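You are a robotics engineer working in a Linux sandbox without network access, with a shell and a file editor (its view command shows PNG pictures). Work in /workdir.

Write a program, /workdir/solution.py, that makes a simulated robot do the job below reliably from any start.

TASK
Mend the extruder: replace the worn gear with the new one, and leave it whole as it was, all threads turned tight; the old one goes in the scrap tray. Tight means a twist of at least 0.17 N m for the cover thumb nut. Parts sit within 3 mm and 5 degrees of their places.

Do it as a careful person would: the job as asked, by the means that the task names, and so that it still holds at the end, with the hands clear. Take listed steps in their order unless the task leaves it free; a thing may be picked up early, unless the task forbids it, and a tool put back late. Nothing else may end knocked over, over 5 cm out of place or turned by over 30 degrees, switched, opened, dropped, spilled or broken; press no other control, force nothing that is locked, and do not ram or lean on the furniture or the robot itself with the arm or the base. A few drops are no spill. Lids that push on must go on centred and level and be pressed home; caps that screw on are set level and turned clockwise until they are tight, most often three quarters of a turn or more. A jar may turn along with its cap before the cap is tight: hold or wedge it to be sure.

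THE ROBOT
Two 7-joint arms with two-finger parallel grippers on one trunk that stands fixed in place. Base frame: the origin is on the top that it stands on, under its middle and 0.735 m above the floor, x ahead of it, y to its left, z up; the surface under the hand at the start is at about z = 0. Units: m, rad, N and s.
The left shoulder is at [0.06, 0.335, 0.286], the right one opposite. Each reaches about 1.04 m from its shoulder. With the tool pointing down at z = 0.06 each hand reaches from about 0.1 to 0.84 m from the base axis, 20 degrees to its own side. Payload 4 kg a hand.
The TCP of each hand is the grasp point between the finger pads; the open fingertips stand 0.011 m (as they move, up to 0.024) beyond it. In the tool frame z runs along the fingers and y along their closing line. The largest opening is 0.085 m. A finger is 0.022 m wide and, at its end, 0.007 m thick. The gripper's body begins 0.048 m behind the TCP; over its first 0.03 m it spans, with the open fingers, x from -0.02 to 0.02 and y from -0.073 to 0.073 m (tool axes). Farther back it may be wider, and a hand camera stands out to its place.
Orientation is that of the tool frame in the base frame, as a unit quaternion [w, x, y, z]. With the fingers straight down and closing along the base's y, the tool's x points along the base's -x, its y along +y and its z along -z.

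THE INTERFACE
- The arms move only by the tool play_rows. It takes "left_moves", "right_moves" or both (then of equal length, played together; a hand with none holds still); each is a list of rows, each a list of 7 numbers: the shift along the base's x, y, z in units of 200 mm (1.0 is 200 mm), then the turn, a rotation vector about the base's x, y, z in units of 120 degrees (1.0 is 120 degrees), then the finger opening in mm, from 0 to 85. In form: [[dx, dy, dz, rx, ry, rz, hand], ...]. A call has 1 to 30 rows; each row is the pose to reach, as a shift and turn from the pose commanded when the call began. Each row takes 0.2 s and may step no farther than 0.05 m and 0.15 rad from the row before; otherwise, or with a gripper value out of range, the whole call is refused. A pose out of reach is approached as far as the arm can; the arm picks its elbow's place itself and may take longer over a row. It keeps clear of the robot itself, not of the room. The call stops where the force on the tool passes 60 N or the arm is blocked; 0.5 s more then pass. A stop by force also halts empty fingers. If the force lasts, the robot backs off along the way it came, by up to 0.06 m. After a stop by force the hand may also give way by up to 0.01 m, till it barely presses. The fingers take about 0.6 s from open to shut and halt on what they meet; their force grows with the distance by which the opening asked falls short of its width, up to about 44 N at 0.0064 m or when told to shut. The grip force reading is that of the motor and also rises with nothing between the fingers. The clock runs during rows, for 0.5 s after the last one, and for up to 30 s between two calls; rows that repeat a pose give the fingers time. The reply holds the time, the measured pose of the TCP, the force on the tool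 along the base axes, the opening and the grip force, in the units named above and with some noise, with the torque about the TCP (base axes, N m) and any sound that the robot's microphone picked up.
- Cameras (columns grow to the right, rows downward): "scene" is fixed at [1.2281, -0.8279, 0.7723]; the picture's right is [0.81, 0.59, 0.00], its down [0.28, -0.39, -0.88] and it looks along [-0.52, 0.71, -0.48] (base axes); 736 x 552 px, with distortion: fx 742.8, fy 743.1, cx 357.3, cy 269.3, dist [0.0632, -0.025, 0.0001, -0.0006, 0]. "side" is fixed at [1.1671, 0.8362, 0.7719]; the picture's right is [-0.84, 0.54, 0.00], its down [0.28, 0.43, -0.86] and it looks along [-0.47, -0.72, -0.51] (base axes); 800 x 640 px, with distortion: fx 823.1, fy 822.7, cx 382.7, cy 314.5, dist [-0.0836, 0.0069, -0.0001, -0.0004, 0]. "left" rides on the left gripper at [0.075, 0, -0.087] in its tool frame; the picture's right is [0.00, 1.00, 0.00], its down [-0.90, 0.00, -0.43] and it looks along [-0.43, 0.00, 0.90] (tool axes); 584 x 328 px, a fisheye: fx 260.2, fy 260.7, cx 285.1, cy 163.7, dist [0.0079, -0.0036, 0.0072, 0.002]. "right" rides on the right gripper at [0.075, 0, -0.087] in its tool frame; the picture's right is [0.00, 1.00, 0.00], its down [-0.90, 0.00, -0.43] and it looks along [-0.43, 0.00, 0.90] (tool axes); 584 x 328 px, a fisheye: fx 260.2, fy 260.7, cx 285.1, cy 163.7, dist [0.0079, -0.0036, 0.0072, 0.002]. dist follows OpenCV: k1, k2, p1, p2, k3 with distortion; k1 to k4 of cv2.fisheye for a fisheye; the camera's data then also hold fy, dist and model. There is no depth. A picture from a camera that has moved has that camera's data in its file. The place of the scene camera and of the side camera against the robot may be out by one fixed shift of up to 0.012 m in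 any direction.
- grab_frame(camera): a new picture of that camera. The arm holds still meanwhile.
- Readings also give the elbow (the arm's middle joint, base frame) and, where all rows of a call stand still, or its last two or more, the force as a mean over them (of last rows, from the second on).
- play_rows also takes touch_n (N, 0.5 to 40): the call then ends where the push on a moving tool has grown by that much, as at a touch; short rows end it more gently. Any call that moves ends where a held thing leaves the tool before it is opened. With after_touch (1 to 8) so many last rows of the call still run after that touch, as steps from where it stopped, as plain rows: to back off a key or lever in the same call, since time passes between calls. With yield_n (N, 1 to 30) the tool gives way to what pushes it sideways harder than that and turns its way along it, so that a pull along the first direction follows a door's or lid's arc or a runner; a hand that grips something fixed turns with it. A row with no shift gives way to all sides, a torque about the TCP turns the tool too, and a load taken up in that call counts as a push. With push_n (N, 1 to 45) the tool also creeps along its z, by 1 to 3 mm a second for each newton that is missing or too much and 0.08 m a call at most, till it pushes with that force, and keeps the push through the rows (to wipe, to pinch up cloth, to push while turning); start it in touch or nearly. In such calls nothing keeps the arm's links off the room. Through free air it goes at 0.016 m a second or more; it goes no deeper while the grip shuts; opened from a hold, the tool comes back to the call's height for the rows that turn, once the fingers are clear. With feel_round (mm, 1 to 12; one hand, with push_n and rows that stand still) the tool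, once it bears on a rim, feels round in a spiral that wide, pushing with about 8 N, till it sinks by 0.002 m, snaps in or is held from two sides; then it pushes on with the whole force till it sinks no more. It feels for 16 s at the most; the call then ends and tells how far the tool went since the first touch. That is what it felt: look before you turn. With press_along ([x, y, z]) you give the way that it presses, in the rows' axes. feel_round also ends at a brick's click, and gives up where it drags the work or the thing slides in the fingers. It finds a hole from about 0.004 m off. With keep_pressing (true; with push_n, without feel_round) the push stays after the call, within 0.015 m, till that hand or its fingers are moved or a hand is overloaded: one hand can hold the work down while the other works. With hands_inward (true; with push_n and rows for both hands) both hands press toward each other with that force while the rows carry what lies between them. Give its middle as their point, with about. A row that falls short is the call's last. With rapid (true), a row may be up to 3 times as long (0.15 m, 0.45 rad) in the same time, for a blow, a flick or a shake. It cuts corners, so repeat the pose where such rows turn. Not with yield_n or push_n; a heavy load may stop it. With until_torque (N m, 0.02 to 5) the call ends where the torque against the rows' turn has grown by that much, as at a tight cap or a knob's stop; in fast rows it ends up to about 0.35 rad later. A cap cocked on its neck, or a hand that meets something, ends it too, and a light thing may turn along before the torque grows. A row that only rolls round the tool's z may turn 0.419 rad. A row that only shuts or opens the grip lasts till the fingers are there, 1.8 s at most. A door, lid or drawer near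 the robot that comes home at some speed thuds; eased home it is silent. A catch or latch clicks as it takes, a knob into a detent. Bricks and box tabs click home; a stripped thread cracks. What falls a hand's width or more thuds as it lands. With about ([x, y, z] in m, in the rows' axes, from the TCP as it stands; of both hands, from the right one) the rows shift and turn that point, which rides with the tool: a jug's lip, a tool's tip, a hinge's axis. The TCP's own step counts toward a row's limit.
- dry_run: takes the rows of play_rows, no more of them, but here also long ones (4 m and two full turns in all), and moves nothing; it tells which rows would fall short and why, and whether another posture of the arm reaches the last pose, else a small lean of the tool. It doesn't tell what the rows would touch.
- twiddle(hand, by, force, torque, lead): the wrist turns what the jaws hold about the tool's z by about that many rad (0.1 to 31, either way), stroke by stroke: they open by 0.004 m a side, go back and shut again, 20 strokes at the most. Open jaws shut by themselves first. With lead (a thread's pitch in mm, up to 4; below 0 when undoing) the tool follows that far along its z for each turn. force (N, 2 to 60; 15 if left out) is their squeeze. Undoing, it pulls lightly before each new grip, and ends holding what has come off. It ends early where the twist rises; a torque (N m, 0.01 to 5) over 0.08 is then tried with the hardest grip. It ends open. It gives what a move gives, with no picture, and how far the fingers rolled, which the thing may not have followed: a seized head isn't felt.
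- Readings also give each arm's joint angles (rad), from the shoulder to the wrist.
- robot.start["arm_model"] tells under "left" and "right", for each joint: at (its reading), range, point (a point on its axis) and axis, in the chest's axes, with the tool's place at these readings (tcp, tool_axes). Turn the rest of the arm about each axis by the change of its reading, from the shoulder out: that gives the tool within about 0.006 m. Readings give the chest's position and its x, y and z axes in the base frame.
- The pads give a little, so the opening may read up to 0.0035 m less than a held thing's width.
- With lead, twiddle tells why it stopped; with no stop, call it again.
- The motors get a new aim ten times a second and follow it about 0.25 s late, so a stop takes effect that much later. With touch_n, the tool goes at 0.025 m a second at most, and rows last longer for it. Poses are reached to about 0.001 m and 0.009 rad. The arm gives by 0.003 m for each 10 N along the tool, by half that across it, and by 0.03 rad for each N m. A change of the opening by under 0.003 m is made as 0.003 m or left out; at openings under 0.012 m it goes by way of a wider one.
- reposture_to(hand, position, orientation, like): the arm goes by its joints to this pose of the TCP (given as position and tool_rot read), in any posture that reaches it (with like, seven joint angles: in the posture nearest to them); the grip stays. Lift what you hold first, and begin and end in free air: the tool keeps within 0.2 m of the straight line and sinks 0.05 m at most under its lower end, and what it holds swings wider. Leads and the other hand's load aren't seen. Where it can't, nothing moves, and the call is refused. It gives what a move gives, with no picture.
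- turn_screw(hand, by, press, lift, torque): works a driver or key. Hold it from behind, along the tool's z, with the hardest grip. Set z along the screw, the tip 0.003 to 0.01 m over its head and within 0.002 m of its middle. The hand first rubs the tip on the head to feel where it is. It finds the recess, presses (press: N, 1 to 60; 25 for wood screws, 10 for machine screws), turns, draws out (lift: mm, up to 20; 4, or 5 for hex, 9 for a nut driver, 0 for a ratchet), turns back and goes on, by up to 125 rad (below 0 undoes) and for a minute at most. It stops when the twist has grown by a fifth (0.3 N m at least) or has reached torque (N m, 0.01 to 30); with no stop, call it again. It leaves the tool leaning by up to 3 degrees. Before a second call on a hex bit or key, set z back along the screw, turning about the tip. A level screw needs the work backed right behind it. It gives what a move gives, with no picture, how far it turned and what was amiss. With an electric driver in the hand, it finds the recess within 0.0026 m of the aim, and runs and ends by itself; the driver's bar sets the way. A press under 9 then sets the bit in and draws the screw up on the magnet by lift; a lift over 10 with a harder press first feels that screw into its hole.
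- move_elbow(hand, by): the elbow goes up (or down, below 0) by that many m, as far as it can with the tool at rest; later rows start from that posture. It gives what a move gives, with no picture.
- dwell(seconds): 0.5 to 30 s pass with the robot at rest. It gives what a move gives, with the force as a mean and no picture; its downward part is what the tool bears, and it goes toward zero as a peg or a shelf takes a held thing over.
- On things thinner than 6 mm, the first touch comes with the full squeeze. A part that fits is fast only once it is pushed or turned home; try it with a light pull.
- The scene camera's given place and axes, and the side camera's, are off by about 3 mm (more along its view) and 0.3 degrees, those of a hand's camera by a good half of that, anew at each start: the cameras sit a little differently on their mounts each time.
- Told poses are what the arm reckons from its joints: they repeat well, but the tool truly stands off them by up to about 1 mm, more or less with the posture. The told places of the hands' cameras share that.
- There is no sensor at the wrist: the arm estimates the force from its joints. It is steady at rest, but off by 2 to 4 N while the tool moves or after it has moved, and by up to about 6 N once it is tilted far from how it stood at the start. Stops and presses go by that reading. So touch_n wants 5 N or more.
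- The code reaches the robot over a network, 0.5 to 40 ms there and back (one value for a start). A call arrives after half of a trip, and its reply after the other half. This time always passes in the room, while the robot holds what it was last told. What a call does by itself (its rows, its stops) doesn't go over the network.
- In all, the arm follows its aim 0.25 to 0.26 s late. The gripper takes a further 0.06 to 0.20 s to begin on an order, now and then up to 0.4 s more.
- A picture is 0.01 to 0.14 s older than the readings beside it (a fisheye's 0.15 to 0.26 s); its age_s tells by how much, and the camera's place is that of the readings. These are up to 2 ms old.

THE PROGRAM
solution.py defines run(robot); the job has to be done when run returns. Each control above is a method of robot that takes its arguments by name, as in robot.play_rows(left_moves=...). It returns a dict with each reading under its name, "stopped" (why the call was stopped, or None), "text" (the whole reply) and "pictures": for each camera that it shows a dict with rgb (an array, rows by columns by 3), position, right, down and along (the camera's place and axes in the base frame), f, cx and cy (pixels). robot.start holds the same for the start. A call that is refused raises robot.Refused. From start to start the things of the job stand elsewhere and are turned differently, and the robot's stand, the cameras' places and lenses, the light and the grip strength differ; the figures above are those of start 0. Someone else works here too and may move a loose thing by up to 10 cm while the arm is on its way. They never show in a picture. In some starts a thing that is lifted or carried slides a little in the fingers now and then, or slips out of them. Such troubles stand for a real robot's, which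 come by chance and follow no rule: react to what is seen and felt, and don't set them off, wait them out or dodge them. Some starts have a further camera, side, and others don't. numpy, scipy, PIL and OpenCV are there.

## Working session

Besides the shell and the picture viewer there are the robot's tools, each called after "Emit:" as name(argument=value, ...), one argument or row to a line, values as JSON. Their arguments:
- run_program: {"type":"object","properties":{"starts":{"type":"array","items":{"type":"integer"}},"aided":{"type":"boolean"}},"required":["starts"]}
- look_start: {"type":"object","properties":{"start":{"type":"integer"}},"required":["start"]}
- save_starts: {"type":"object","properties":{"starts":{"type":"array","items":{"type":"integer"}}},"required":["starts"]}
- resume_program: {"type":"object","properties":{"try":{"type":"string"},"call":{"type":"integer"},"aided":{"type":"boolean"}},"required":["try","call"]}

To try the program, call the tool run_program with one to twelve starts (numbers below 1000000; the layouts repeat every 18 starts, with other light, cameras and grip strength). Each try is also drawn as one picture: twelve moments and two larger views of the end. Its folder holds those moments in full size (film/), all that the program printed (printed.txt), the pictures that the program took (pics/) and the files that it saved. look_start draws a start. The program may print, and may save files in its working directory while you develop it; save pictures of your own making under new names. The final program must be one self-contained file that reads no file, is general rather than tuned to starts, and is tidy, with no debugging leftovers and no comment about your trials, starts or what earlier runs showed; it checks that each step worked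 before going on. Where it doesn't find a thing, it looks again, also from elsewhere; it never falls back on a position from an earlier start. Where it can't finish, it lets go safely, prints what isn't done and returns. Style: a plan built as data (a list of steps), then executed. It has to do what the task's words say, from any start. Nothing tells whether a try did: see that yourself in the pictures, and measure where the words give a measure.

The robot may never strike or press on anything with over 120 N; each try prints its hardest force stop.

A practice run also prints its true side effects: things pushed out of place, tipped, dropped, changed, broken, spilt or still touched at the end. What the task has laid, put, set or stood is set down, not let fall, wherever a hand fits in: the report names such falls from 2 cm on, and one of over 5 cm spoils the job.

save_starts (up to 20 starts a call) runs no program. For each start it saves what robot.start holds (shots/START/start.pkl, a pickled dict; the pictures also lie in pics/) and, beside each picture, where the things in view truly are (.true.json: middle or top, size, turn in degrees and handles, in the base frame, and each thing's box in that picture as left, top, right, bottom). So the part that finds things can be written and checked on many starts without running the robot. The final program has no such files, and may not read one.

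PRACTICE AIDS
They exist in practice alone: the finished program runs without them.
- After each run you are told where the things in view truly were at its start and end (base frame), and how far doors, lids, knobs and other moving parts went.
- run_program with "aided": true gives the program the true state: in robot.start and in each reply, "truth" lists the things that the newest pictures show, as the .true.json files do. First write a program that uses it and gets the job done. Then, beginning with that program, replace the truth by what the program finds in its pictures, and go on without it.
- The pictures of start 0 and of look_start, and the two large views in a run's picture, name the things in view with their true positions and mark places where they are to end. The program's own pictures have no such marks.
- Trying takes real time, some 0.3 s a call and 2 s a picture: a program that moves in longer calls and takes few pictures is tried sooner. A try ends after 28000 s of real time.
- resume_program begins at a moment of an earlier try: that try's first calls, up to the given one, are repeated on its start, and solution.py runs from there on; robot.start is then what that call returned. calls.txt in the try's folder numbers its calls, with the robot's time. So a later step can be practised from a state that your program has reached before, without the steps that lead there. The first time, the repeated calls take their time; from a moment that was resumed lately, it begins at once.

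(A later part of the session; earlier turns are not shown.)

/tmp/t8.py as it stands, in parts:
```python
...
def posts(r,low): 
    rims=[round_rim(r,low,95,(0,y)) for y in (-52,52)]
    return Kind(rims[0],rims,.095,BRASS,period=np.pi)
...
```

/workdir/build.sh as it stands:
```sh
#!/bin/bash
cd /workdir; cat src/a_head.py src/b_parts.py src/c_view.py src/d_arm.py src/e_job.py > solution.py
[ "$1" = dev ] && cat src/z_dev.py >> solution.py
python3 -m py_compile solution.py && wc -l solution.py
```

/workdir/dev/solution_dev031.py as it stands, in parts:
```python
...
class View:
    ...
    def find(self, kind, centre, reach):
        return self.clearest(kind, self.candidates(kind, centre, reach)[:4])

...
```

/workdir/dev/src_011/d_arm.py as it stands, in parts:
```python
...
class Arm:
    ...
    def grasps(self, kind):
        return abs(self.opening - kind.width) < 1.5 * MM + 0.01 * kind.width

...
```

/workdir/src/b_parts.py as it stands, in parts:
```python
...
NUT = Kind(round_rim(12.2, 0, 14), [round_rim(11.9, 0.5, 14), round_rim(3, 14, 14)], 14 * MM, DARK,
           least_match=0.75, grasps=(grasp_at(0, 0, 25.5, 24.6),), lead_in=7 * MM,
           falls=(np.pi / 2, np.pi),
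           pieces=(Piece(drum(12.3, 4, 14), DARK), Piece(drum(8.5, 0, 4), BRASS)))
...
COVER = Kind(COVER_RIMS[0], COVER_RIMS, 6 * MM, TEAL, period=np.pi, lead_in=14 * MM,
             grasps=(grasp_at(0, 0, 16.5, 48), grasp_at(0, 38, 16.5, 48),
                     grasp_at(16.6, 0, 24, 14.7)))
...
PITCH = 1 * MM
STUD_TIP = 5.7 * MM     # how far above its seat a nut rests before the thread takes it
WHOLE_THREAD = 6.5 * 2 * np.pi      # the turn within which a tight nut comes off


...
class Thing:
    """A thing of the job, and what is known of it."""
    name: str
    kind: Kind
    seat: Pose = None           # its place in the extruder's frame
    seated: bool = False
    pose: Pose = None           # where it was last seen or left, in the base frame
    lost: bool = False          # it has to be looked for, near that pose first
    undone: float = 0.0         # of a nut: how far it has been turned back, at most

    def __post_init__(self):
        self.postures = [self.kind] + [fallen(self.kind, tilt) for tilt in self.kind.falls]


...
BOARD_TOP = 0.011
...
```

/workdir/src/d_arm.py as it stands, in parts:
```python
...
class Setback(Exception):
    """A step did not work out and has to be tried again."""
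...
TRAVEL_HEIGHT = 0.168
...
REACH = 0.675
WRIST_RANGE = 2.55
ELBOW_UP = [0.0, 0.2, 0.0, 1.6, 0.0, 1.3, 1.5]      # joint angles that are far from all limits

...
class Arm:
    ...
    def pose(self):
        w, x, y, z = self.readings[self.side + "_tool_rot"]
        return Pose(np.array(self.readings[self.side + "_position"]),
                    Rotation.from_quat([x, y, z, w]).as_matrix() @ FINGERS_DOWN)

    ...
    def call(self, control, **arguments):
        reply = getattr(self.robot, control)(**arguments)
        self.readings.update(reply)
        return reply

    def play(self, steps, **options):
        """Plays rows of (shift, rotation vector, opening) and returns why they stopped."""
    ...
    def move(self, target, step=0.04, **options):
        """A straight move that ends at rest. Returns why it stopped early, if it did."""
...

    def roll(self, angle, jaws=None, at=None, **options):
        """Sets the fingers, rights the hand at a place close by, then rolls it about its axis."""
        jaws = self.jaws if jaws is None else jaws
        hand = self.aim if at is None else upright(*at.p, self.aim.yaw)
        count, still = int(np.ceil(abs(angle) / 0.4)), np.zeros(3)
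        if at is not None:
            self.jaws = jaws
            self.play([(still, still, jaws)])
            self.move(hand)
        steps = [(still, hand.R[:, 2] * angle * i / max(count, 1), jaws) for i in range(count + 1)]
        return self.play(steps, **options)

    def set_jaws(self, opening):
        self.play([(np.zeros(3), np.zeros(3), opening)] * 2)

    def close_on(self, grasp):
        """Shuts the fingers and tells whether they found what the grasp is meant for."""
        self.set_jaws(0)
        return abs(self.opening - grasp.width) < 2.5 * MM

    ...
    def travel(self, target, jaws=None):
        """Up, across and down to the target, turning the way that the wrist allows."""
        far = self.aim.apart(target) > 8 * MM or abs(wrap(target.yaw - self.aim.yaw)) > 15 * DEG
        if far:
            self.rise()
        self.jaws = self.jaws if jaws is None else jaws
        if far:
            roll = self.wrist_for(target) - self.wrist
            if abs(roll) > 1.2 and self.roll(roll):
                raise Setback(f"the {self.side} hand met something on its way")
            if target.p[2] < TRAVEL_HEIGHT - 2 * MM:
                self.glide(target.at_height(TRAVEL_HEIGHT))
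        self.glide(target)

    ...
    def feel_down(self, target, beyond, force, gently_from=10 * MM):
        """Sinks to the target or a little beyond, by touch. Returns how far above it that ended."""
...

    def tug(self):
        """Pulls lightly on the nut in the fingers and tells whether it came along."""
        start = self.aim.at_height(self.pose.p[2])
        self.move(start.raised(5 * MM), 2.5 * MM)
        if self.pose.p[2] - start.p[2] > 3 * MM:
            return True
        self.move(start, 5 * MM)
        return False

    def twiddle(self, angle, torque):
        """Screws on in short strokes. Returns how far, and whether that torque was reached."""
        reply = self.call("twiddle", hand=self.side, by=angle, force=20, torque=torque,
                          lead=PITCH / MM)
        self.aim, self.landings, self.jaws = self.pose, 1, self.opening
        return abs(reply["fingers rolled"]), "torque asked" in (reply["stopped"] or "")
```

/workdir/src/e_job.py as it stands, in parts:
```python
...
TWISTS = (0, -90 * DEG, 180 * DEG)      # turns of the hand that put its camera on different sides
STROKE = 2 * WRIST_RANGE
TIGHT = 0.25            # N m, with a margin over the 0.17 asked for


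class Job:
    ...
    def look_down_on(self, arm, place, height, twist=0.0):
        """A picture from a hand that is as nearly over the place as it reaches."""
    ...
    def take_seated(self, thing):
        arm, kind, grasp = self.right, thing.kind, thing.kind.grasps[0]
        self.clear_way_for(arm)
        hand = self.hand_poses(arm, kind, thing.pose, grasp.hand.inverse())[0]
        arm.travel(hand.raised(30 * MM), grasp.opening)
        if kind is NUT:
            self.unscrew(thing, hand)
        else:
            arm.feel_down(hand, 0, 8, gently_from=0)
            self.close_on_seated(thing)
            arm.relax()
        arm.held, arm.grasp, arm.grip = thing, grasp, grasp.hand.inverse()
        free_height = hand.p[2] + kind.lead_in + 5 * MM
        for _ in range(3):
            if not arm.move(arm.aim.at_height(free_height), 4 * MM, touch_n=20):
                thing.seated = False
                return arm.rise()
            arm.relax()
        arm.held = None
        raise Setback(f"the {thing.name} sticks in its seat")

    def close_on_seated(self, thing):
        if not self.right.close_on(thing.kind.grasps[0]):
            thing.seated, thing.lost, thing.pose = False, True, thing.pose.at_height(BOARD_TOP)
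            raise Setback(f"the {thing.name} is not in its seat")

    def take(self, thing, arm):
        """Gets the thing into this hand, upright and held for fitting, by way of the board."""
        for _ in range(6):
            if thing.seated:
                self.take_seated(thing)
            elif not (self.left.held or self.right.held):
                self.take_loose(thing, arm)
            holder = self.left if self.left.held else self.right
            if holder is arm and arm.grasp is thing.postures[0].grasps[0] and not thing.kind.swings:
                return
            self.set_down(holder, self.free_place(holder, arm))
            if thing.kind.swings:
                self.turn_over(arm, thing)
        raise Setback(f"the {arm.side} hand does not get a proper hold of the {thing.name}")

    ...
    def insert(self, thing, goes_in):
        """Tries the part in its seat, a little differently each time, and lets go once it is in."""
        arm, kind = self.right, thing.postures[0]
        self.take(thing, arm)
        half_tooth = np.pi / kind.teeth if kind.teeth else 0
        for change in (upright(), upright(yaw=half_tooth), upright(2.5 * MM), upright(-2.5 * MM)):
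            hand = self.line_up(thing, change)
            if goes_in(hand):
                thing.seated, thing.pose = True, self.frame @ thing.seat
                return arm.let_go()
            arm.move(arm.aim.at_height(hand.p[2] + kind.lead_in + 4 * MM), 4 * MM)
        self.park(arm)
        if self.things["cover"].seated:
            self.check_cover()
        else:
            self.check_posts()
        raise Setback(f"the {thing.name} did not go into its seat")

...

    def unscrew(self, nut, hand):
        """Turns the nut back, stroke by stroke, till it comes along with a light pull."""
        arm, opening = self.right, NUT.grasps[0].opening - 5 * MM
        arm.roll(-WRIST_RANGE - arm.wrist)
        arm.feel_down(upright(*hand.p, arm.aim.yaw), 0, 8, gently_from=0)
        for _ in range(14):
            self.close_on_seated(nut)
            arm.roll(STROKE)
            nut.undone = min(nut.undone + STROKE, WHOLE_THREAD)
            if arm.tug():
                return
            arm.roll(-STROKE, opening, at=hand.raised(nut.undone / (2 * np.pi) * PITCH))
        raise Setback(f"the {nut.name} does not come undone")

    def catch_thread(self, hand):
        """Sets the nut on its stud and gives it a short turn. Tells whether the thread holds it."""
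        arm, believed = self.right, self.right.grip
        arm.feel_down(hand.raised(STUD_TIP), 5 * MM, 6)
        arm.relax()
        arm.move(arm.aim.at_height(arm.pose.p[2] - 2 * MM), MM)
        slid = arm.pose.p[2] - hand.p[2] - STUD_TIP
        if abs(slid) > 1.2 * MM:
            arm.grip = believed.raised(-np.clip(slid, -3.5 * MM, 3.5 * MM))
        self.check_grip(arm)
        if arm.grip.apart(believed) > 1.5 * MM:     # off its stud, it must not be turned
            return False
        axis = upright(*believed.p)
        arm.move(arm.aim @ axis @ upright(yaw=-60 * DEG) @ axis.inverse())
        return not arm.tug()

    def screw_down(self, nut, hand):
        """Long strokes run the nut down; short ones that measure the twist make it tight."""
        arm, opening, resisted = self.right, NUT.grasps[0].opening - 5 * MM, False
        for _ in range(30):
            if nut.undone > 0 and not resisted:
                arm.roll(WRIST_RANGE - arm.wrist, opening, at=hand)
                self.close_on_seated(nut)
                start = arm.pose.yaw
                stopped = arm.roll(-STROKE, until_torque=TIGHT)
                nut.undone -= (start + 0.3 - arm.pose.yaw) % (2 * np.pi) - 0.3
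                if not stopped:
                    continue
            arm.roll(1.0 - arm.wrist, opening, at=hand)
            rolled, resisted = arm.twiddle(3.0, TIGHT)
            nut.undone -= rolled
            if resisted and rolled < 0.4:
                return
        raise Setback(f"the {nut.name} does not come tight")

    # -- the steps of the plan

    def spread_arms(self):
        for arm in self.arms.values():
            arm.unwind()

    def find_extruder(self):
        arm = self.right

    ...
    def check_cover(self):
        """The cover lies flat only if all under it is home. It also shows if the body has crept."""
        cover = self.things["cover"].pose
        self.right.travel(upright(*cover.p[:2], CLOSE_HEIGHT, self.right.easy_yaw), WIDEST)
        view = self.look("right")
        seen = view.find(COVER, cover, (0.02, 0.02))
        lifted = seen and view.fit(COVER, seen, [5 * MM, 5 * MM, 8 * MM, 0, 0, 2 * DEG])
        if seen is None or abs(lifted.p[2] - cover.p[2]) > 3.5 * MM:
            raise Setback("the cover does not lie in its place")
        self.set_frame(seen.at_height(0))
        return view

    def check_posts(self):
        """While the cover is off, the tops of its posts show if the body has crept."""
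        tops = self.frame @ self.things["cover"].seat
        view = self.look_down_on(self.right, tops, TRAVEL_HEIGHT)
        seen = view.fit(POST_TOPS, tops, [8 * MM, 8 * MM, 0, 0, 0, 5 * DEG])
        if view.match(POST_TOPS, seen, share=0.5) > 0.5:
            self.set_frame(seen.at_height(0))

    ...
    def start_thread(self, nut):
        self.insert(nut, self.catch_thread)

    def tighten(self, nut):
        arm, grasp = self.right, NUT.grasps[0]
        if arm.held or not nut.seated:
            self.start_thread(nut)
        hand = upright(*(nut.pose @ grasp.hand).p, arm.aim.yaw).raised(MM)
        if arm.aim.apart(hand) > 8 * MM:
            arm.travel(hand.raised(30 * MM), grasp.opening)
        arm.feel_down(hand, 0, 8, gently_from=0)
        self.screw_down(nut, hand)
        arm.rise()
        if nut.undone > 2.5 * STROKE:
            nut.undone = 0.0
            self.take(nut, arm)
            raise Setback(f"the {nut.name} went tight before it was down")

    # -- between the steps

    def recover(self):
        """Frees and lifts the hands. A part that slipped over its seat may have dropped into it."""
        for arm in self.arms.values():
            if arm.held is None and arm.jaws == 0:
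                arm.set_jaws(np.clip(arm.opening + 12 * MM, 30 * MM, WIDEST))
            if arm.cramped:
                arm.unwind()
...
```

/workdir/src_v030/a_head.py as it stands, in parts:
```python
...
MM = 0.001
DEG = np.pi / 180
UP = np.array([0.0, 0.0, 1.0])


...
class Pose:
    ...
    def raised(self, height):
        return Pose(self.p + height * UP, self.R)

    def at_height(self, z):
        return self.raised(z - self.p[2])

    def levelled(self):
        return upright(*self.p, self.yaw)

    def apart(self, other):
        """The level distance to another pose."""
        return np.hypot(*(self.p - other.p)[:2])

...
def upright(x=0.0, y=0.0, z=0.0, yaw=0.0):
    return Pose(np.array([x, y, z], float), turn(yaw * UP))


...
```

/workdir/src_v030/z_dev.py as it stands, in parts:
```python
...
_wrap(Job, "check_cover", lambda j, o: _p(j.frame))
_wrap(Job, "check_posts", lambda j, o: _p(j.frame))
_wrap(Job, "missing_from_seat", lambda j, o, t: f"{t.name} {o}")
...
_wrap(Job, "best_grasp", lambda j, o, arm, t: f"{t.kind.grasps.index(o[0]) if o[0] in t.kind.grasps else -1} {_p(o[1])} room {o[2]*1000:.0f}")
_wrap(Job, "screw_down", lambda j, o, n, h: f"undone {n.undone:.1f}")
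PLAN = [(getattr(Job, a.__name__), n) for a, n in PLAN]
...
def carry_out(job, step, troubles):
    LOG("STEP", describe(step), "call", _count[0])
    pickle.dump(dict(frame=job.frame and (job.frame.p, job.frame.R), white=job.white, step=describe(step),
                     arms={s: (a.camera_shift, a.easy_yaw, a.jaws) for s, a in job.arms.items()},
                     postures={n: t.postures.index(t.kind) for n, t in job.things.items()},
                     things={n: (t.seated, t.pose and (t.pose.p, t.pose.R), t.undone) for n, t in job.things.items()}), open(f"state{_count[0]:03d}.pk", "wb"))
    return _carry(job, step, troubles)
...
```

```bash
cd /workdir; rm -rf src_v033; cp -r src src_v033; python3 - <<'EOF'
import re
def sub(f,a,b):
    t=open(f).read(); assert t.count(a)==1,(f,a,t.count(a)); open(f,'w').write(t.replace(a,b))
def between(f,a,b,new):
    t=open(f).read(); i=t.index(a); j=t.index(b,i) if b else len(t); open(f,'w').write(t[:i]+new+t[j:])
A,J,B='src/d_arm.py','src/e_job.py','src/b_parts.py'
between(A,'    def tug(self):',None,'''    def tug(self):
        """Pulls lightly on the nut in the fingers and tells whether it came along."""
        self.move(Pose(self.pose.p, self.aim.R))
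        start, height = self.aim, self.pose.p[2]
        self.move(start.raised(5 * MM), 2.5 * MM)
        if self.pose.p[2] - height > 3 * MM:
            return True
        self.move(start, 5 * MM)
        return False

    def twiddle(self, angle, torque, height):
        """Turns a nut on or off, from this height. Returns how far it rose and why that ended."""
        self.move(self.aim.levelled().at_height(height))
        reply = self.call("twiddle", hand=self.side, by=angle, force=20, torque=torque,
                          lead=float(np.sign(angle)) * PITCH / MM)
        self.aim, self.landings, self.jaws = self.pose, 1, self.opening
        return -reply["fingers rolled"] / TURN * PITCH, reply["stopped"] or ""
''')
between(A,'    def roll(self','    def set_jaws','''    def roll(self, angle):
        """Rolls the hand about its axis, through free air."""
        count, axis = int(np.ceil(abs(angle) / 0.4)), self.aim.R[:, 2]
        if self.play([(np.zeros(3), axis * angle * part, self.jaws)
                      for part in np.linspace(0, 1, count + 1)]):
            raise Setback(f"the {self.side} hand met something on its way")

''')
sub(A,'''            if abs(roll) > 1.2 and self.roll(roll):
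                raise Setback(f"the {self.side} hand met something on its way")
''','''            if abs(roll) > 1.2:
                self.roll(roll)
''')
sub(A,'WRIST_RANGE = 2.55\n','')
sub('src/a_head.py','DEG = np.pi / 180\n','DEG = np.pi / 180\nTURN = 2 * np.pi\n')
sub(B,'WHOLE_THREAD = 6.5 * 2 * np.pi      # the turn within which a tight nut comes off\n','')
sub(B,'undone: float = 0.0         # of a nut: how far it has been turned back, at most','risen: float = 0.0          # of a nut: how far it has been turned up its stud')
sub(J,'STROKE = 2 * WRIST_RANGE\n','')
sub(J,'''TIGHT = 0.25            # N m, with a margin over the 0.17 asked for
''','''TIGHT = 0.25            # N m, with a margin over the 0.17 asked for
LOOSENING = 0.8         # N m, the most with which a nut is tried
''')
between(J,'    def unscrew(self','    def catch_thread','''    def unscrew(self, nut, hand):
        """Turns the nut back, a turn at a time, till it is off its thread and in the fingers."""
        for _ in range(12):
            rise, ending = self.right.twiddle(-TURN, LOOSENING, hand.p[2] + nut.risen - MM)
            nut.risen = min(nut.risen + rise, STUD_TIP)
            if "come off" in ending or "shut on nothing" in ending:
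                return self.close_on_seated(nut)
        raise Setback(f"the {nut.name} does not come undone")

''')
between(J,'    def screw_down(self','    # -- the steps of the plan','''    def screw_down(self, nut, hand):
        """Turns the nut on till a new grip with the full twist no longer moves it."""
        arm = self.right
        for _ in range(12):
            arm.roll(1.0 - arm.wrist)
            rise, ending = arm.twiddle(TURN, TIGHT, hand.p[2] + max(nut.risen, 0) + MM)
            nut.risen += rise
            if "torque asked" in ending and -rise < PITCH / 15:
                return
            if "shut on nothing" in ending:
                self.close_on_seated(nut)
        raise Setback(f"the {nut.name} does not come tight")

''')
sub(J,'''        if kind is NUT:
            self.unscrew(thing, hand)
        else:
            arm.feel_down(hand, 0, 8, gently_from=0)
''','''        arm.feel_down(hand, 0, 8, gently_from=0)
        if kind is NUT:
            self.unscrew(thing, hand)
        else:
''')
between(J,'    def tighten(self','    # -- between the steps','''    def tighten(self, nut):
        arm, grasp = self.right, NUT.grasps[0]
        if arm.held or not nut.seated:
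            self.start_thread(nut)
        hand = upright(*(nut.pose @ grasp.hand).p, arm.aim.yaw)
        if arm.aim.apart(hand) > 8 * MM or arm.aim.p[2] > hand.p[2] + 15 * MM:
            arm.travel(hand.raised(30 * MM), grasp.opening)
            arm.feel_down(hand.raised(STUD_TIP), 0, 8, gently_from=0)
        self.screw_down(nut, hand)
        arm.rise()
        if nut.risen > 2 * MM:
            nut.risen = 0.0
            self.take(nut, arm)
            raise Setback(f"the {nut.name} went tight before it was down")

''')
between(J,'    def close_on_seated(self','    def take(self','''    def close_on_seated(self, thing):
        """If the fingers miss the part and the body has not crept, it has to be looked for."""
        arm, grasp, believed = self.right, thing.kind.grasps[0], thing.pose
        if not arm.close_on(grasp):
            arm.set_jaws(grasp.opening)
            arm.rise()
            self.check_body()
            if thing.pose.apart(believed) < 4 * MM:
                thing.seated, thing.lost, thing.pose = False, True, believed.at_height(BOARD_TOP)
            raise Setback(f"the fingers did not find the {thing.name} in its seat")

''')
sub(J,'''        if self.things["cover"].seated:
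            self.check_cover()
        else:
            self.check_posts()
        raise''','''        self.check_body()
        raise''')
sub(J,'''    def check_posts(self):
        """While the cover is off, the tops of its posts show if the body has crept."""
        tops = self.frame @ self.things["cover"].seat
        view = self.look_down_on(self.right, tops, TRAVEL_HEIGHT)
''','''    def check_body(self):
        """Measures anew where the body stands: by the cover, or by the tops of its posts."""
        if self.things["cover"].seated:
            return self.check_cover()
        tops = self.frame @ self.things["cover"].seat
        view = self.look_down_on(self.right, tops, TRAVEL_HEIGHT)
''')
sub(J,'seen = view.find(COVER, cover, (0.02, 0.02))','seen = view.find(COVER, cover, (0.03, 0.03))')
sub('src/z_dev.py','"check_posts"','"check_body"')
sub('src/z_dev.py','f"undone {n.undone:.1f}"','f"risen {n.risen*1000:.2f}"')
sub('src/z_dev.py','t.undone)','t.risen)')
EOF
grep -n "undone\|\.roll(" src/*.py dev/mkx.py dev/inject.py; ./build.sh dev
```

```text
src/d_arm.py:164:                self.roll(roll)
src/e_job.py:424:        raise Setback(f"the {nut.name} does not come undone")
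src/e_job.py:446:            arm.roll(1.0 - arm.wrist)
src/e_job.py:486:            arm.roll(wrap(arm.easy_yaw + quarter * np.pi / 2 - arm.aim.yaw))
dev/mkx.py:19:        t=job.things[n]; t.seated=se; t.pose=po and Pose(*po); t.undone=un
1524 solution.py
```

```bash
cd /workdir; sed -i 's/hand.p\[2\] + nut.risen - MM)/hand.p[2] + nut.risen)/' src/e_job.py; sed -i 's/t.undone=un/t.risen=un/' dev/mkx.py; ./build.sh dev
```

```text
1524 solution.py
```

Emit:
run_program(
  starts=[2027,366],
  aided=true,
)

```text
start 2027: the program ran to its end; ended at 1305 s after 467 calls; force stops 0; side effects: none; picture: runs/038_start2027/film.png
truly, at the start (base frame, m): new gear middle [0.47, -0.12, 0.024], turned 94.0 degrees; idler arm middle [0.58, -0.049, 0.086], turned 90.0 degrees; shaft bearing middle [0.57, -0.07, 0.099], turned 90.0 degrees; gear cover middle [0.57, -0.07, 0.098], turned 90.0 degrees; cover thumb nut middle [0.57, -0.122, 0.108], turned 90.0 degrees; cover thumb nut middle [0.57, -0.018, 0.108], turned 90.0 degrees; worn gear middle [0.57, -0.07, 0.082], turned 90.0 degrees; extruder scrap top [0.542, 0.114, 0.015], turned -118.0 degrees; scrap tray middle [0.542, 0.114, 0.023], turned -118.0 degrees; leaflet middle [0.266, -0.084, 0.133], turned 90.0 degrees; extruder body middle [0.57, -0.07, 0.059], turned 90.0 degrees; extruder service board middle [0.57, -0.07, 0.011], turned 90.0 degrees
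truly, at the end (base frame, m): new gear middle [0.568, -0.069, 0.082], turned 90.0 degrees; idler arm middle [0.578, -0.048, 0.086], turned 90.0 degrees; shaft bearing middle [0.569, -0.069, 0.099], turned 166.0 degrees; gear cover middle [0.568, -0.07, 0.098], turned 90.0 degrees; cover thumb nut middle [0.569, -0.121, 0.108], turned -60.0 degrees; cover thumb nut middle [0.568, -0.017, 0.108], turned 12.0 degrees; worn gear middle [0.54, 0.115, 0.028], turned 116.0 degrees; extruder scrap top [0.542, 0.115, 0.015], turned -118.0 degrees; leaflet middle [0.266, -0.084, 0.133], turned 90.0 degrees; scrap tray middle [0.542, 0.115, 0.023], turned -118.0 degrees
install bearing: the bearing slipped out of the fingers
start thread first nut: the first nut slipped out of the fingers
inspect: the first nut is not seen in its seat
inspect: the first nut is not seen in its seat
inspect: the first nut is not seen in its seat
inspect: the first nut is not seen in its seat
inspect: the first nut is not seen in its seat
inspect: the first nut is not seen in its seat
inspect: the first nut is not seen in its seat
Not done: inspect

start 366: the program ran to its end; ended at 1210 s after 361 calls; force stops 0; side effects: none; picture: runs/038_start366/film.png
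truly, at the start (base frame, m): new gear middle [0.49, 0.157, 0.024], turned 36.0 degrees; idler arm middle [0.529, 0.001, 0.086], turned 90.0 degrees; shaft bearing middle [0.52, -0.02, 0.099], turned 90.0 degrees; gear cover middle [0.52, -0.02, 0.098], turned 90.0 degrees; cover thumb nut middle [0.52, -0.072, 0.108], turned 90.0 degrees; cover thumb nut middle [0.52, 0.032, 0.108], turned 90.0 degrees; worn gear middle [0.52, -0.02, 0.082], turned 90.0 degrees; extruder scrap top [0.595, 0.205, 0.015], turned 90.0 degrees; scrap tray middle [0.595, 0.205, 0.023], turned 90.0 degrees; leaflet middle [0.213, 0.009, 0.133], turned 91.0 degrees; extruder body middle [0.52, -0.02, 0.059], turned 90.0 degrees; extruder service board middle [0.52, -0.02, 0.011], turned 90.0 degrees
truly, at the end (base frame, m): new gear middle [0.521, -0.02, 0.082], turned 36.0 degrees; idler arm middle [0.53, 0.001, 0.086], turned 90.0 degrees; shaft bearing middle [0.52, -0.02, 0.099], turned 90.0 degrees; gear cover middle [0.521, -0.02, 0.098], turned 90.0 degrees; cover thumb nut middle [0.52, -0.072, 0.108], turned 12.0 degrees; cover thumb nut middle [0.52, 0.032, 0.108], turned 32.0 degrees; worn gear middle [0.597, 0.203, 0.028], turned 35.0 degrees; extruder scrap top [0.595, 0.205, 0.015], turned 90.0 degrees; scrap tray middle [0.595, 0.205, 0.023], turned 90.0 degrees
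The extruder is whole again with its new gear, and the worn gear is in the tray.
```

```bash
cd /workdir; grep -h "'by'\|STEP\|!!\|= check\|= screw\|= tug" runs/038_start2027/log.txt | sed "s/{'hand.*'lead': [-0-9.]*}//; s/ Tz[^ ]*//; s/fingers rolled/r/; s/stopped: //; s/<outer//; s/ tilt0.[0-4]//" | cut -c1-190 | head -90
```

```text
STEP spread arms call 0
STEP find extruder call 4
STEP search new gear call 17
STEP search tray call 21
STEP remove first nut call 22
  #27 t=75.9 r unscrew<take_seated  (569.3 -122.3 130.0) yaw-89.7 F(-1 -0 1) o=36.3/0 w=0.85 ez=0.58 ['r: -6.283', 'strokes: 4']
  #29 t=116.8 r unscrew<take_seated  (569.4 -122.4 130.8) yaw-89.8 tilt0.6 F(2 -1 1) o=36.3/0 w=0.92 ez=0.58 ['r: -6.283', 'strokes: 4']
  #31 t=157.8 r unscrew<take_seated  (569.4 -122.4 132.9) yaw-89.7 F(-2 1 -1) o=37.6/0 w=0.95 ez=0.59 ['r: -6.283', 'strokes: 4']
  #33 t=199.0 r unscrew<take_seated  (569.3 -122.6 133.0) yaw-90.2 tilt0.5 F(-2 1 -1) o=37.6/0 w=0.96 ez=0.59 ['r: -6.283', 'strokes: 4']
  #35 t=239.8 r unscrew<take_seated  (569.4 -122.7 134.3) yaw-89.7 tilt0.6 F(-1 0 -0) o=37.6/0 w=0.98 ez=0.59 ['r: -6.283', 'strokes: 4']
  #37 t=278.5 r unscrew<take_seated  (569.6 -123.5 139.8) yaw-90.0 F(-1 0 -2) o=24.9/40 w=0.98 ez=0.59 ['r: -6.283', 'strokes: 4', 'it has come off its thread and is still held']
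STEP check cover call 49
    = check_cover (568.5 -72.5 0.0) yaw0.4
STEP remove second nut call 53
  #59 t=342.0 r unscrew<take_seated  (569.6 -18.8 129.9) yaw-89.5 tilt0.5 F(-1 -1 -0) o=37.6/0 w=0.87 ez=0.56 ['r: -6.283', 'strokes: 4']
  #61 t=382.9 r unscrew<take_seated  (569.4 -18.4 131.1) yaw-89.7 F(-0 -1 0) o=37.6/0 w=0.87 ez=0.56 ['r: -6.283', 'strokes: 4']
  #63 t=423.9 r unscrew<take_seated  (569.5 -18.1 132.5) yaw-89.2 F(-2 0 0) o=37.6/0 w=0.88 ez=0.56 ['r: -6.283', 'strokes: 4']
  #65 t=464.8 r unscrew<take_seated  (569.6 -18.1 132.9) yaw-89.7 tilt0.7 F(-2 -1 1) o=37.6/0 w=0.88 ez=0.56 ['r: -6.283', 'strokes: 4']
  #67 t=505.6 r unscrew<take_seated  (569.7 -18.0 134.5) yaw-89.8 F(-1 1 1) o=37.6/0 w=0.87 ez=0.56 ['r: -6.283', 'strokes: 4']
  #69 t=544.3 r unscrew<take_seated  (570.0 -18.7 139.3) yaw-89.8 F(-2 -0 -2) o=24.9/40 w=0.87 ez=0.57 ['r: -6.283', 'strokes: 4', 'it has come off its thread and is still held']
STEP check cover call 81
    = check_cover (568.7 -72.0 0.0) yaw0.5
STEP remove cover call 85
STEP remove bearing call 98
STEP remove idler call 113
STEP scrap worn gear call 129
STEP install new gear call 151
STEP install idler call 172
STEP install bearing call 197
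!! install bearing: the bearing slipped out of the fingers
STEP install cover call 253
    = check_cover (568.9 -71.7 0.0) yaw0.3
STEP start thread first nut call 273
!! start thread first nut: the first nut slipped out of the fingers
    = tug True
    = tug True
    = tug False
STEP tighten first nut call 348
  #351 t=892.1 r screw_down  (568.4 -123.5 131.1) yaw71.8 F(0 1 -1) o=37.6/0 w=-2.10 ez=0.60 ['r: 6.283', 'strokes: 3']
  #354 t=918.8 r screw_down  (568.5 -123.8 129.8) yaw68.9 F(-1 -1 -2) o=37.2/0 w=-2.10 ez=0.59 ['r: 6.283', 'strokes: 3']
  #357 t=946.0 r screw_down  (568.5 -123.1 128.2) yaw66.4 F(-1 0 0) o=36.7/0 w=-2.13 ez=0.59 ['r: 6.283', 'strokes: 3']
  #360 t=972.9 r screw_down  (568.4 -123.7 127.5) yaw66.2 tilt0.5 F(-1 -1 1) o=36.7/0 w=-2.13 ez=0.59 ['r: 6.283', 'strokes: 3']
  #363 t=999.4 r screw_down  (568.9 -122.9 126.2) yaw65.1 tilt0.7 F(-1 -1 0) o=35.6/0 w=-2.13 ez=0.59 ['r: 6.283', 'strokes: 3']
  #366 t=1032.6 r screw_down  (568.1 -123.3 125.8) yaw-169.7 F(-2 1 1) o=36.7/0 w=-0.30 ez=0.60 ['r: 4.8', 'strokes: 4', 'the twist at the wrist rose to the torque asked for']
  #369 t=1047.0 r screw_down  (569.4 -123.5 127.0) yaw-103.5 F(-2 -2 0) o=36.7/0 w=0.35 ez=0.52 ['r: 0.035', 'strokes: 2', 'the twist at the wrist rose to the torque asked for']
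    = screw_down risen -0.07
STEP check cover call 370
    = check_cover (569.0 -73.2 0.0) yaw0.1
STEP start thread second nut call 373
    = tug True
    = tug True
    = tug False
STEP tighten second nut call 422
  #425 t=1130.3 r screw_down  (567.7 -18.8 131.0) yaw79.4 F(-2 -0 4) o=37.2/0 w=-2.19 ez=0.57 ['r: 6.283', 'strokes: 3']
  #428 t=1157.3 r screw_down  (567.6 -18.7 129.5) yaw82.0 F(-1 1 1) o=37.2/0 w=-2.17 ez=0.57 ['r: 6.283', 'strokes: 3']
  #431 t=1184.3 r screw_down  (567.1 -18.2 129.1) yaw83.7 tilt0.5 F(-0 -2 1) o=37.2/0 w=-2.15 ez=0.57 ['r: 6.283', 'strokes: 3']
  #434 t=1211.3 r screw_down  (568.0 -18.6 127.1) yaw84.4 F(-2 -1 -1) o=37.2/0 w=-2.09 ez=0.57 ['r: 6.283', 'strokes: 3']
  #437 t=1238.0 r screw_down  (567.6 -18.5 126.4) yaw81.1 tilt0.5 F(-0 -0 1) o=36.7/0 w=-2.19 ez=0.57 ['r: 6.283', 'strokes: 3']
  #440 t=1271.3 r screw_down  (567.8 -18.3 126.3) yaw-153.1 F(0 -0 2) o=36.7/0 w=-0.36 ez=0.55 ['r: 5.149', 'strokes: 4', 'the twist at the wrist rose to the torque asked for']
  #443 t=1285.7 r screw_down  (569.0 -18.0 127.1) yaw-77.3 F(0 -1 -1) o=37.2/0 w=0.69 ez=0.48 ['r: 0.017', 'strokes: 2', 'the twist at the wrist rose to the torque asked for']
    = screw_down risen -0.12
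STEP inspect call 444
    = check_cover (568.1 -71.5 0.0) yaw0.5
!! inspect: the first nut is not seen in its seat
    = check_cover (568.2 -71.8 0.0) yaw0.5
!! inspect: the first nut is not seen in its seat
    = check_cover (568.3 -72.0 0.0) yaw0.5
!! inspect: the first nut is not seen in its seat
    = check_cover (568.3 -71.6 0.0) yaw0.5
!! inspect: the first nut is not seen in its seat
    = check_cover (568.1 -71.9 0.0) yaw0.5
!! inspect: the first nut is not seen in its seat
    = check_cover (568.0 -71.4 0.0) yaw0.5
!! inspect: the first nut is not seen in its seat
    = check_cover (568.2 -71.5 0.0) yaw0.5
!! inspect: the first nut is not seen in its seat
STEP recover call 465
STEP withdraw call 466
!! Not done: inspect
```

```bash
cd /workdir; dev/lg 038_start2027 273 349 140 | grep -v "PIC\|fit \|= feel\|roll<\|best_grasp" | head -100
```

```text
    = check_cover (568.9 -71.7 0.0) yaw0.3
STEP start thread first nut call 273
  #274 r glide  (568.5 -71.5 168.4) yaw-89.9 tilt0.5 F(-1 0 1) Tz-0.18 o=85.1/0 w=0.74 ez=0.57 
  #275 r glide  (611.0 -190.5 167.6) yaw-89.8 F(-1 -1 1) Tz-0.13 o=38.7/0 w=0.96 ez=0.57 
  #276 r glide  (611.0 -190.5 81.6) yaw-89.8 F(-0 2 1) Tz-0.15 o=38.7/0 w=0.90 ez=0.54 
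    = spot first nut r20 (611.2 -190.7 11.0) yaw0.2 m1.30
  #278 r glide  (611.1 -190.5 81.6) yaw-89.8 F(-0 2 1) Tz-0.15 o=38.7/0 w=0.90 ez=0.54 
  #279 r feel_down {7} (611.1 -190.3 36.7) yaw-89.8 F(-0 -0 1) Tz-0.08 o=38.7/0 w=0.88 ez=0.52 
  #280 r set_jaws<close_on  (611.2 -190.3 36.7) yaw-89.8 F(0 0 2) Tz-0.05 o=24.9/40 w=0.88 ez=0.52 
  #281 r take_loose  (611.4 -190.1 36.5) yaw-89.7 F(-8 -3 22) Tz-0.04 o=24.9/40 w=0.88 ez=0.52 
  #282 r glide  (611.4 -190.4 66.7) yaw-89.8 F(-1 0 2) Tz-0.10 o=24.9/40 w=0.90 ez=0.53 
      truth in hand cover thumb nut (-1.4 0.6 -25.7) tilt 0
    = grip_seen first nut depth0 (1.3 -0.2 -25.5) yaw89.8
  #284 r glide  (611.3 -190.5 168.1) yaw-89.8 F(0 0 1) Tz-0.22 o=24.9/40 w=0.96 ez=0.57 
!! start thread first nut: the first nut slipped out of the fingers
  #286 r set_jaws<recover  (610.6 -189.1 168.0) yaw-165.3 F(-3 -1 1) Tz-0.22 o=29.9/0 w=0.13 ez=0.60 
  #288 r glide  (609.2 -209.3 200.3) yaw-89.8 F(-2 0 1) Tz-0.22 o=29.9/0 w=1.00 ez=0.58 
  #290 r glide  (605.3 -221.6 167.9) yaw-90.2 F(-1 -0 1) Tz-0.07 o=29.9/0 w=0.98 ez=0.57 
  #293 r glide  (585.9 -201.5 167.9) yaw180.0 F(-1 0 0) Tz-0.11 o=29.9/0 w=0.01 ez=0.61 
  #296 r glide  (605.4 -182.1 167.6) yaw90.0 F(-2 -1 -1) Tz0.00 o=29.9/0 w=-1.30 ez=0.54 
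    = examine first nut True posture 0 (605.0 -201.0 11.0) yaw0.3 rough (605.5 -201.5 11.0) yaw0.3 TRUE cover thumb nut (607.0 -200.0 18.0) 
  #299 r glide  (605.6 -200.6 167.9) yaw-89.8 F(-1 1 1) Tz-0.13 o=38.7/0 w=0.71 ez=0.50 
  #300 r glide  (604.6 -201.6 80.9) yaw-89.8 F(-2 -1 0) Tz-0.10 o=38.7/0 w=0.64 ez=0.46 
    = spot first nut r20 (607.7 -202.6 11.0) yaw0.3 m1.20
  #302 r glide  (607.6 -202.3 81.1) yaw-89.8 F(-3 -1 1) Tz-0.16 o=38.7/0 w=0.65 ez=0.46 
    = spot first nut r20 (607.4 -202.2 11.0) yaw0.3 m1.08
  #304 r glide  (607.7 -202.4 81.2) yaw-89.8 F(-3 -1 1) Tz-0.15 o=38.7/0 w=0.65 ez=0.46 
  #305 r feel_down {7} (607.3 -202.1 36.7) yaw-89.8 F(-3 2 3) Tz-0.03 o=38.7/0 w=0.62 ez=0.43 
  #306 r set_jaws<close_on  (607.1 -202.0 36.8) yaw-89.8 F(-3 1 2) Tz-0.07 o=24.0/40 w=0.62 ez=0.43 
  #307 r take_loose  (607.2 -201.9 36.6) yaw-89.8 F(-10 -3 23) Tz-0.04 o=24.0/40 w=0.62 ez=0.44 
  #308 r glide  (607.2 -201.8 66.7) yaw-89.8 F(-3 -1 -0) Tz-0.17 o=24.0/40 w=0.64 ez=0.45 
      truth in hand cover thumb nut (-2.8 -0.2 -25.7) tilt 1
    = grip_seen first nut depth0 (1.2 -0.7 -25.6) yaw90.1
  #310 r glide  (607.1 -201.5 168.4) yaw-89.8 F(-1 2 1) Tz-0.02 o=24.0/40 w=0.71 ez=0.50 
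  #312 r glide  (569.7 -124.2 167.7) yaw-179.9 F(1 -1 0) Tz-0.26 o=24.0/40 w=-0.42 ez=0.61 
      truth in hand cover thumb nut (-3.2 -1.1 -23.7) tilt 1
    = grip_seen first nut depth0 (1.0 0.2 -25.6) yaw90.1
  #314 r glide  (570.5 -122.9 137.5) yaw180.0 F(-1 1 0) Tz0.01 o=24.0/40 w=-0.43 ez=0.60 
      truth in hand cover thumb nut (-3.5 -0.9 -23.5) tilt 0
  #316 r feel_down {6} (570.0 -123.6 131.1) yaw180.0 F(0 -1 2) Tz0.03 o=24.0/40 w=-0.43 ez=0.60 ['row 7: TOUCH']
  #317 r catch_thread  (570.2 -123.5 131.1) yaw180.0 F(-0 -1 5) Tz0.03 o=24.0/40 w=-0.43 ez=0.60 
      truth in hand cover thumb nut (-3.8 -1.5 -24.1) tilt 1
    = grip_seen first nut depth0 (-0.0 -0.3 -24.4) yaw90.1
  #319 r catch_thread  (570.4 -124.1 130.7) yaw120.1 F(-0 1 4) Tz-0.18 o=24.0/40 w=-1.31 ez=0.60 
  #320 r tug  (570.4 -124.1 130.8) yaw120.1 F(-1 0 2) Tz-0.18 o=24.0/40 w=-1.31 ez=0.60 
  #321 r tug  (570.2 -124.2 135.5) yaw120.1 F(-2 1 -1) Tz-0.17 o=24.0/40 w=-1.31 ez=0.60 
    = tug True
  #322 r insert  (570.2 -124.2 137.5) yaw120.1 F(-2 0 -2) Tz-0.14 o=24.0/40 w=-1.32 ez=0.60 
  #323 r glide  (570.5 -124.2 168.4) yaw120.1 F(-0 2 1) Tz-0.17 o=24.0/40 w=-1.32 ez=0.61 
  #324 r glide  (569.1 -123.8 168.0) yaw179.8 F(-2 -1 1) Tz-0.23 o=24.0/40 w=-0.42 ez=0.61 
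      truth in hand cover thumb nut (-2.9 -0.9 -24.0) tilt 0
    = grip_seen first nut depth0 (0.5 -0.1 -24.4) yaw90.1
  #326 r glide  (569.8 -123.8 136.4) yaw179.8 F(-1 1 1) Tz-0.17 o=24.0/40 w=-0.42 ez=0.60 
      truth in hand cover thumb nut (-3.2 -0.9 -23.4) tilt 0
  #328 r feel_down {6} (569.7 -123.7 131.2) yaw179.8 F(-2 2 -0) Tz-0.11 o=24.0/40 w=-0.42 ez=0.60 ['row 7: TOUCH']
  #329 r catch_thread  (569.9 -123.6 131.2) yaw179.8 F(-2 2 3) Tz-0.11 o=24.0/40 w=-0.42 ez=0.60 
      truth in hand cover thumb nut (-3.1 -1.7 -24.2) tilt 0
    = grip_seen first nut depth0 (-0.1 -0.2 -24.4) yaw90.1
  #331 r catch_thread  (570.0 -124.1 130.9) yaw120.0 F(-1 -1 6) Tz-0.05 o=24.0/39 w=-1.31 ez=0.60 
  #332 r tug  (570.1 -124.1 130.9) yaw119.9 F(-0 -1 3) Tz-0.05 o=24.0/39 w=-1.31 ez=0.60 
  #333 r tug  (569.8 -124.0 136.3) yaw119.9 F(-2 1 -1) Tz-0.09 o=24.0/40 w=-1.31 ez=0.60 
    = tug True
  #334 r insert  (569.7 -124.0 136.0) yaw119.9 F(-2 1 -1) Tz-0.08 o=24.0/40 w=-1.31 ez=0.60 
  #335 r glide  (570.3 -123.9 168.3) yaw119.9 F(-1 -1 2) Tz-0.13 o=24.0/40 w=-1.32 ez=0.61 
  #336 r glide  (569.2 -123.9 168.0) yaw179.8 F(-2 -1 -1) Tz-0.19 o=24.0/40 w=-0.41 ez=0.61 
      truth in hand cover thumb nut (-2.8 -1.0 -24.0) tilt 0
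    = grip_seen first nut depth0 (0.2 0.1 -24.4) yaw90.1
  #338 r glide  (566.6 -123.8 136.0) yaw179.7 F(-1 -0 -1) Tz-0.22 o=24.0/40 w=-0.41 ez=0.60 
      truth in hand cover thumb nut (-3.4 -1.8 -24.0) tilt 1
  #340 r feel_down {6} (566.9 -122.8 130.4) yaw179.7 F(-3 0 0) Tz-0.25 o=24.0/40 w=-0.41 ez=0.60 ['row 5: TOUCH']
  #341 r relax  (566.9 -122.8 130.4) yaw179.7 F(-3 0 0) Tz-0.26 o=24.0/40 w=-0.41 ez=0.60 
  #342 r catch_thread  (567.0 -122.7 130.4) yaw179.7 F(-6 -2 4) Tz-0.26 o=24.0/40 w=-0.41 ez=0.60 
      truth in hand cover thumb nut (-3.0 -0.7 -23.4) tilt 0
    = grip_seen first nut depth0 (-0.0 0.2 -24.4) yaw90.1
  #344 r catch_thread  (567.7 -121.3 130.1) yaw120.1 F(-1 2 3) Tz-0.15 o=24.0/40 w=-1.30 ez=0.60 
  #345 r tug  (567.8 -121.3 130.1) yaw120.1 F(-2 1 1) Tz-0.18 o=24.0/40 w=-1.30 ez=0.60 
  #346 r tug  (567.2 -121.4 130.1) yaw120.1 F(-1 1 -10) Tz-0.19 o=24.0/40 w=-1.30 ez=0.60 
  #347 r tug  (567.7 -121.5 129.9) yaw120.1 F(-4 -1 -3) Tz-0.17 o=24.0/39 w=-1.30 ez=0.60 
    = tug False
  #348 r set_jaws<let_go  (567.8 -121.5 130.0) yaw120.1 F(0 1 2) Tz-0.15 o=38.7/0 w=-1.30 ez=0.60 
STEP tighten first nut call 348
```

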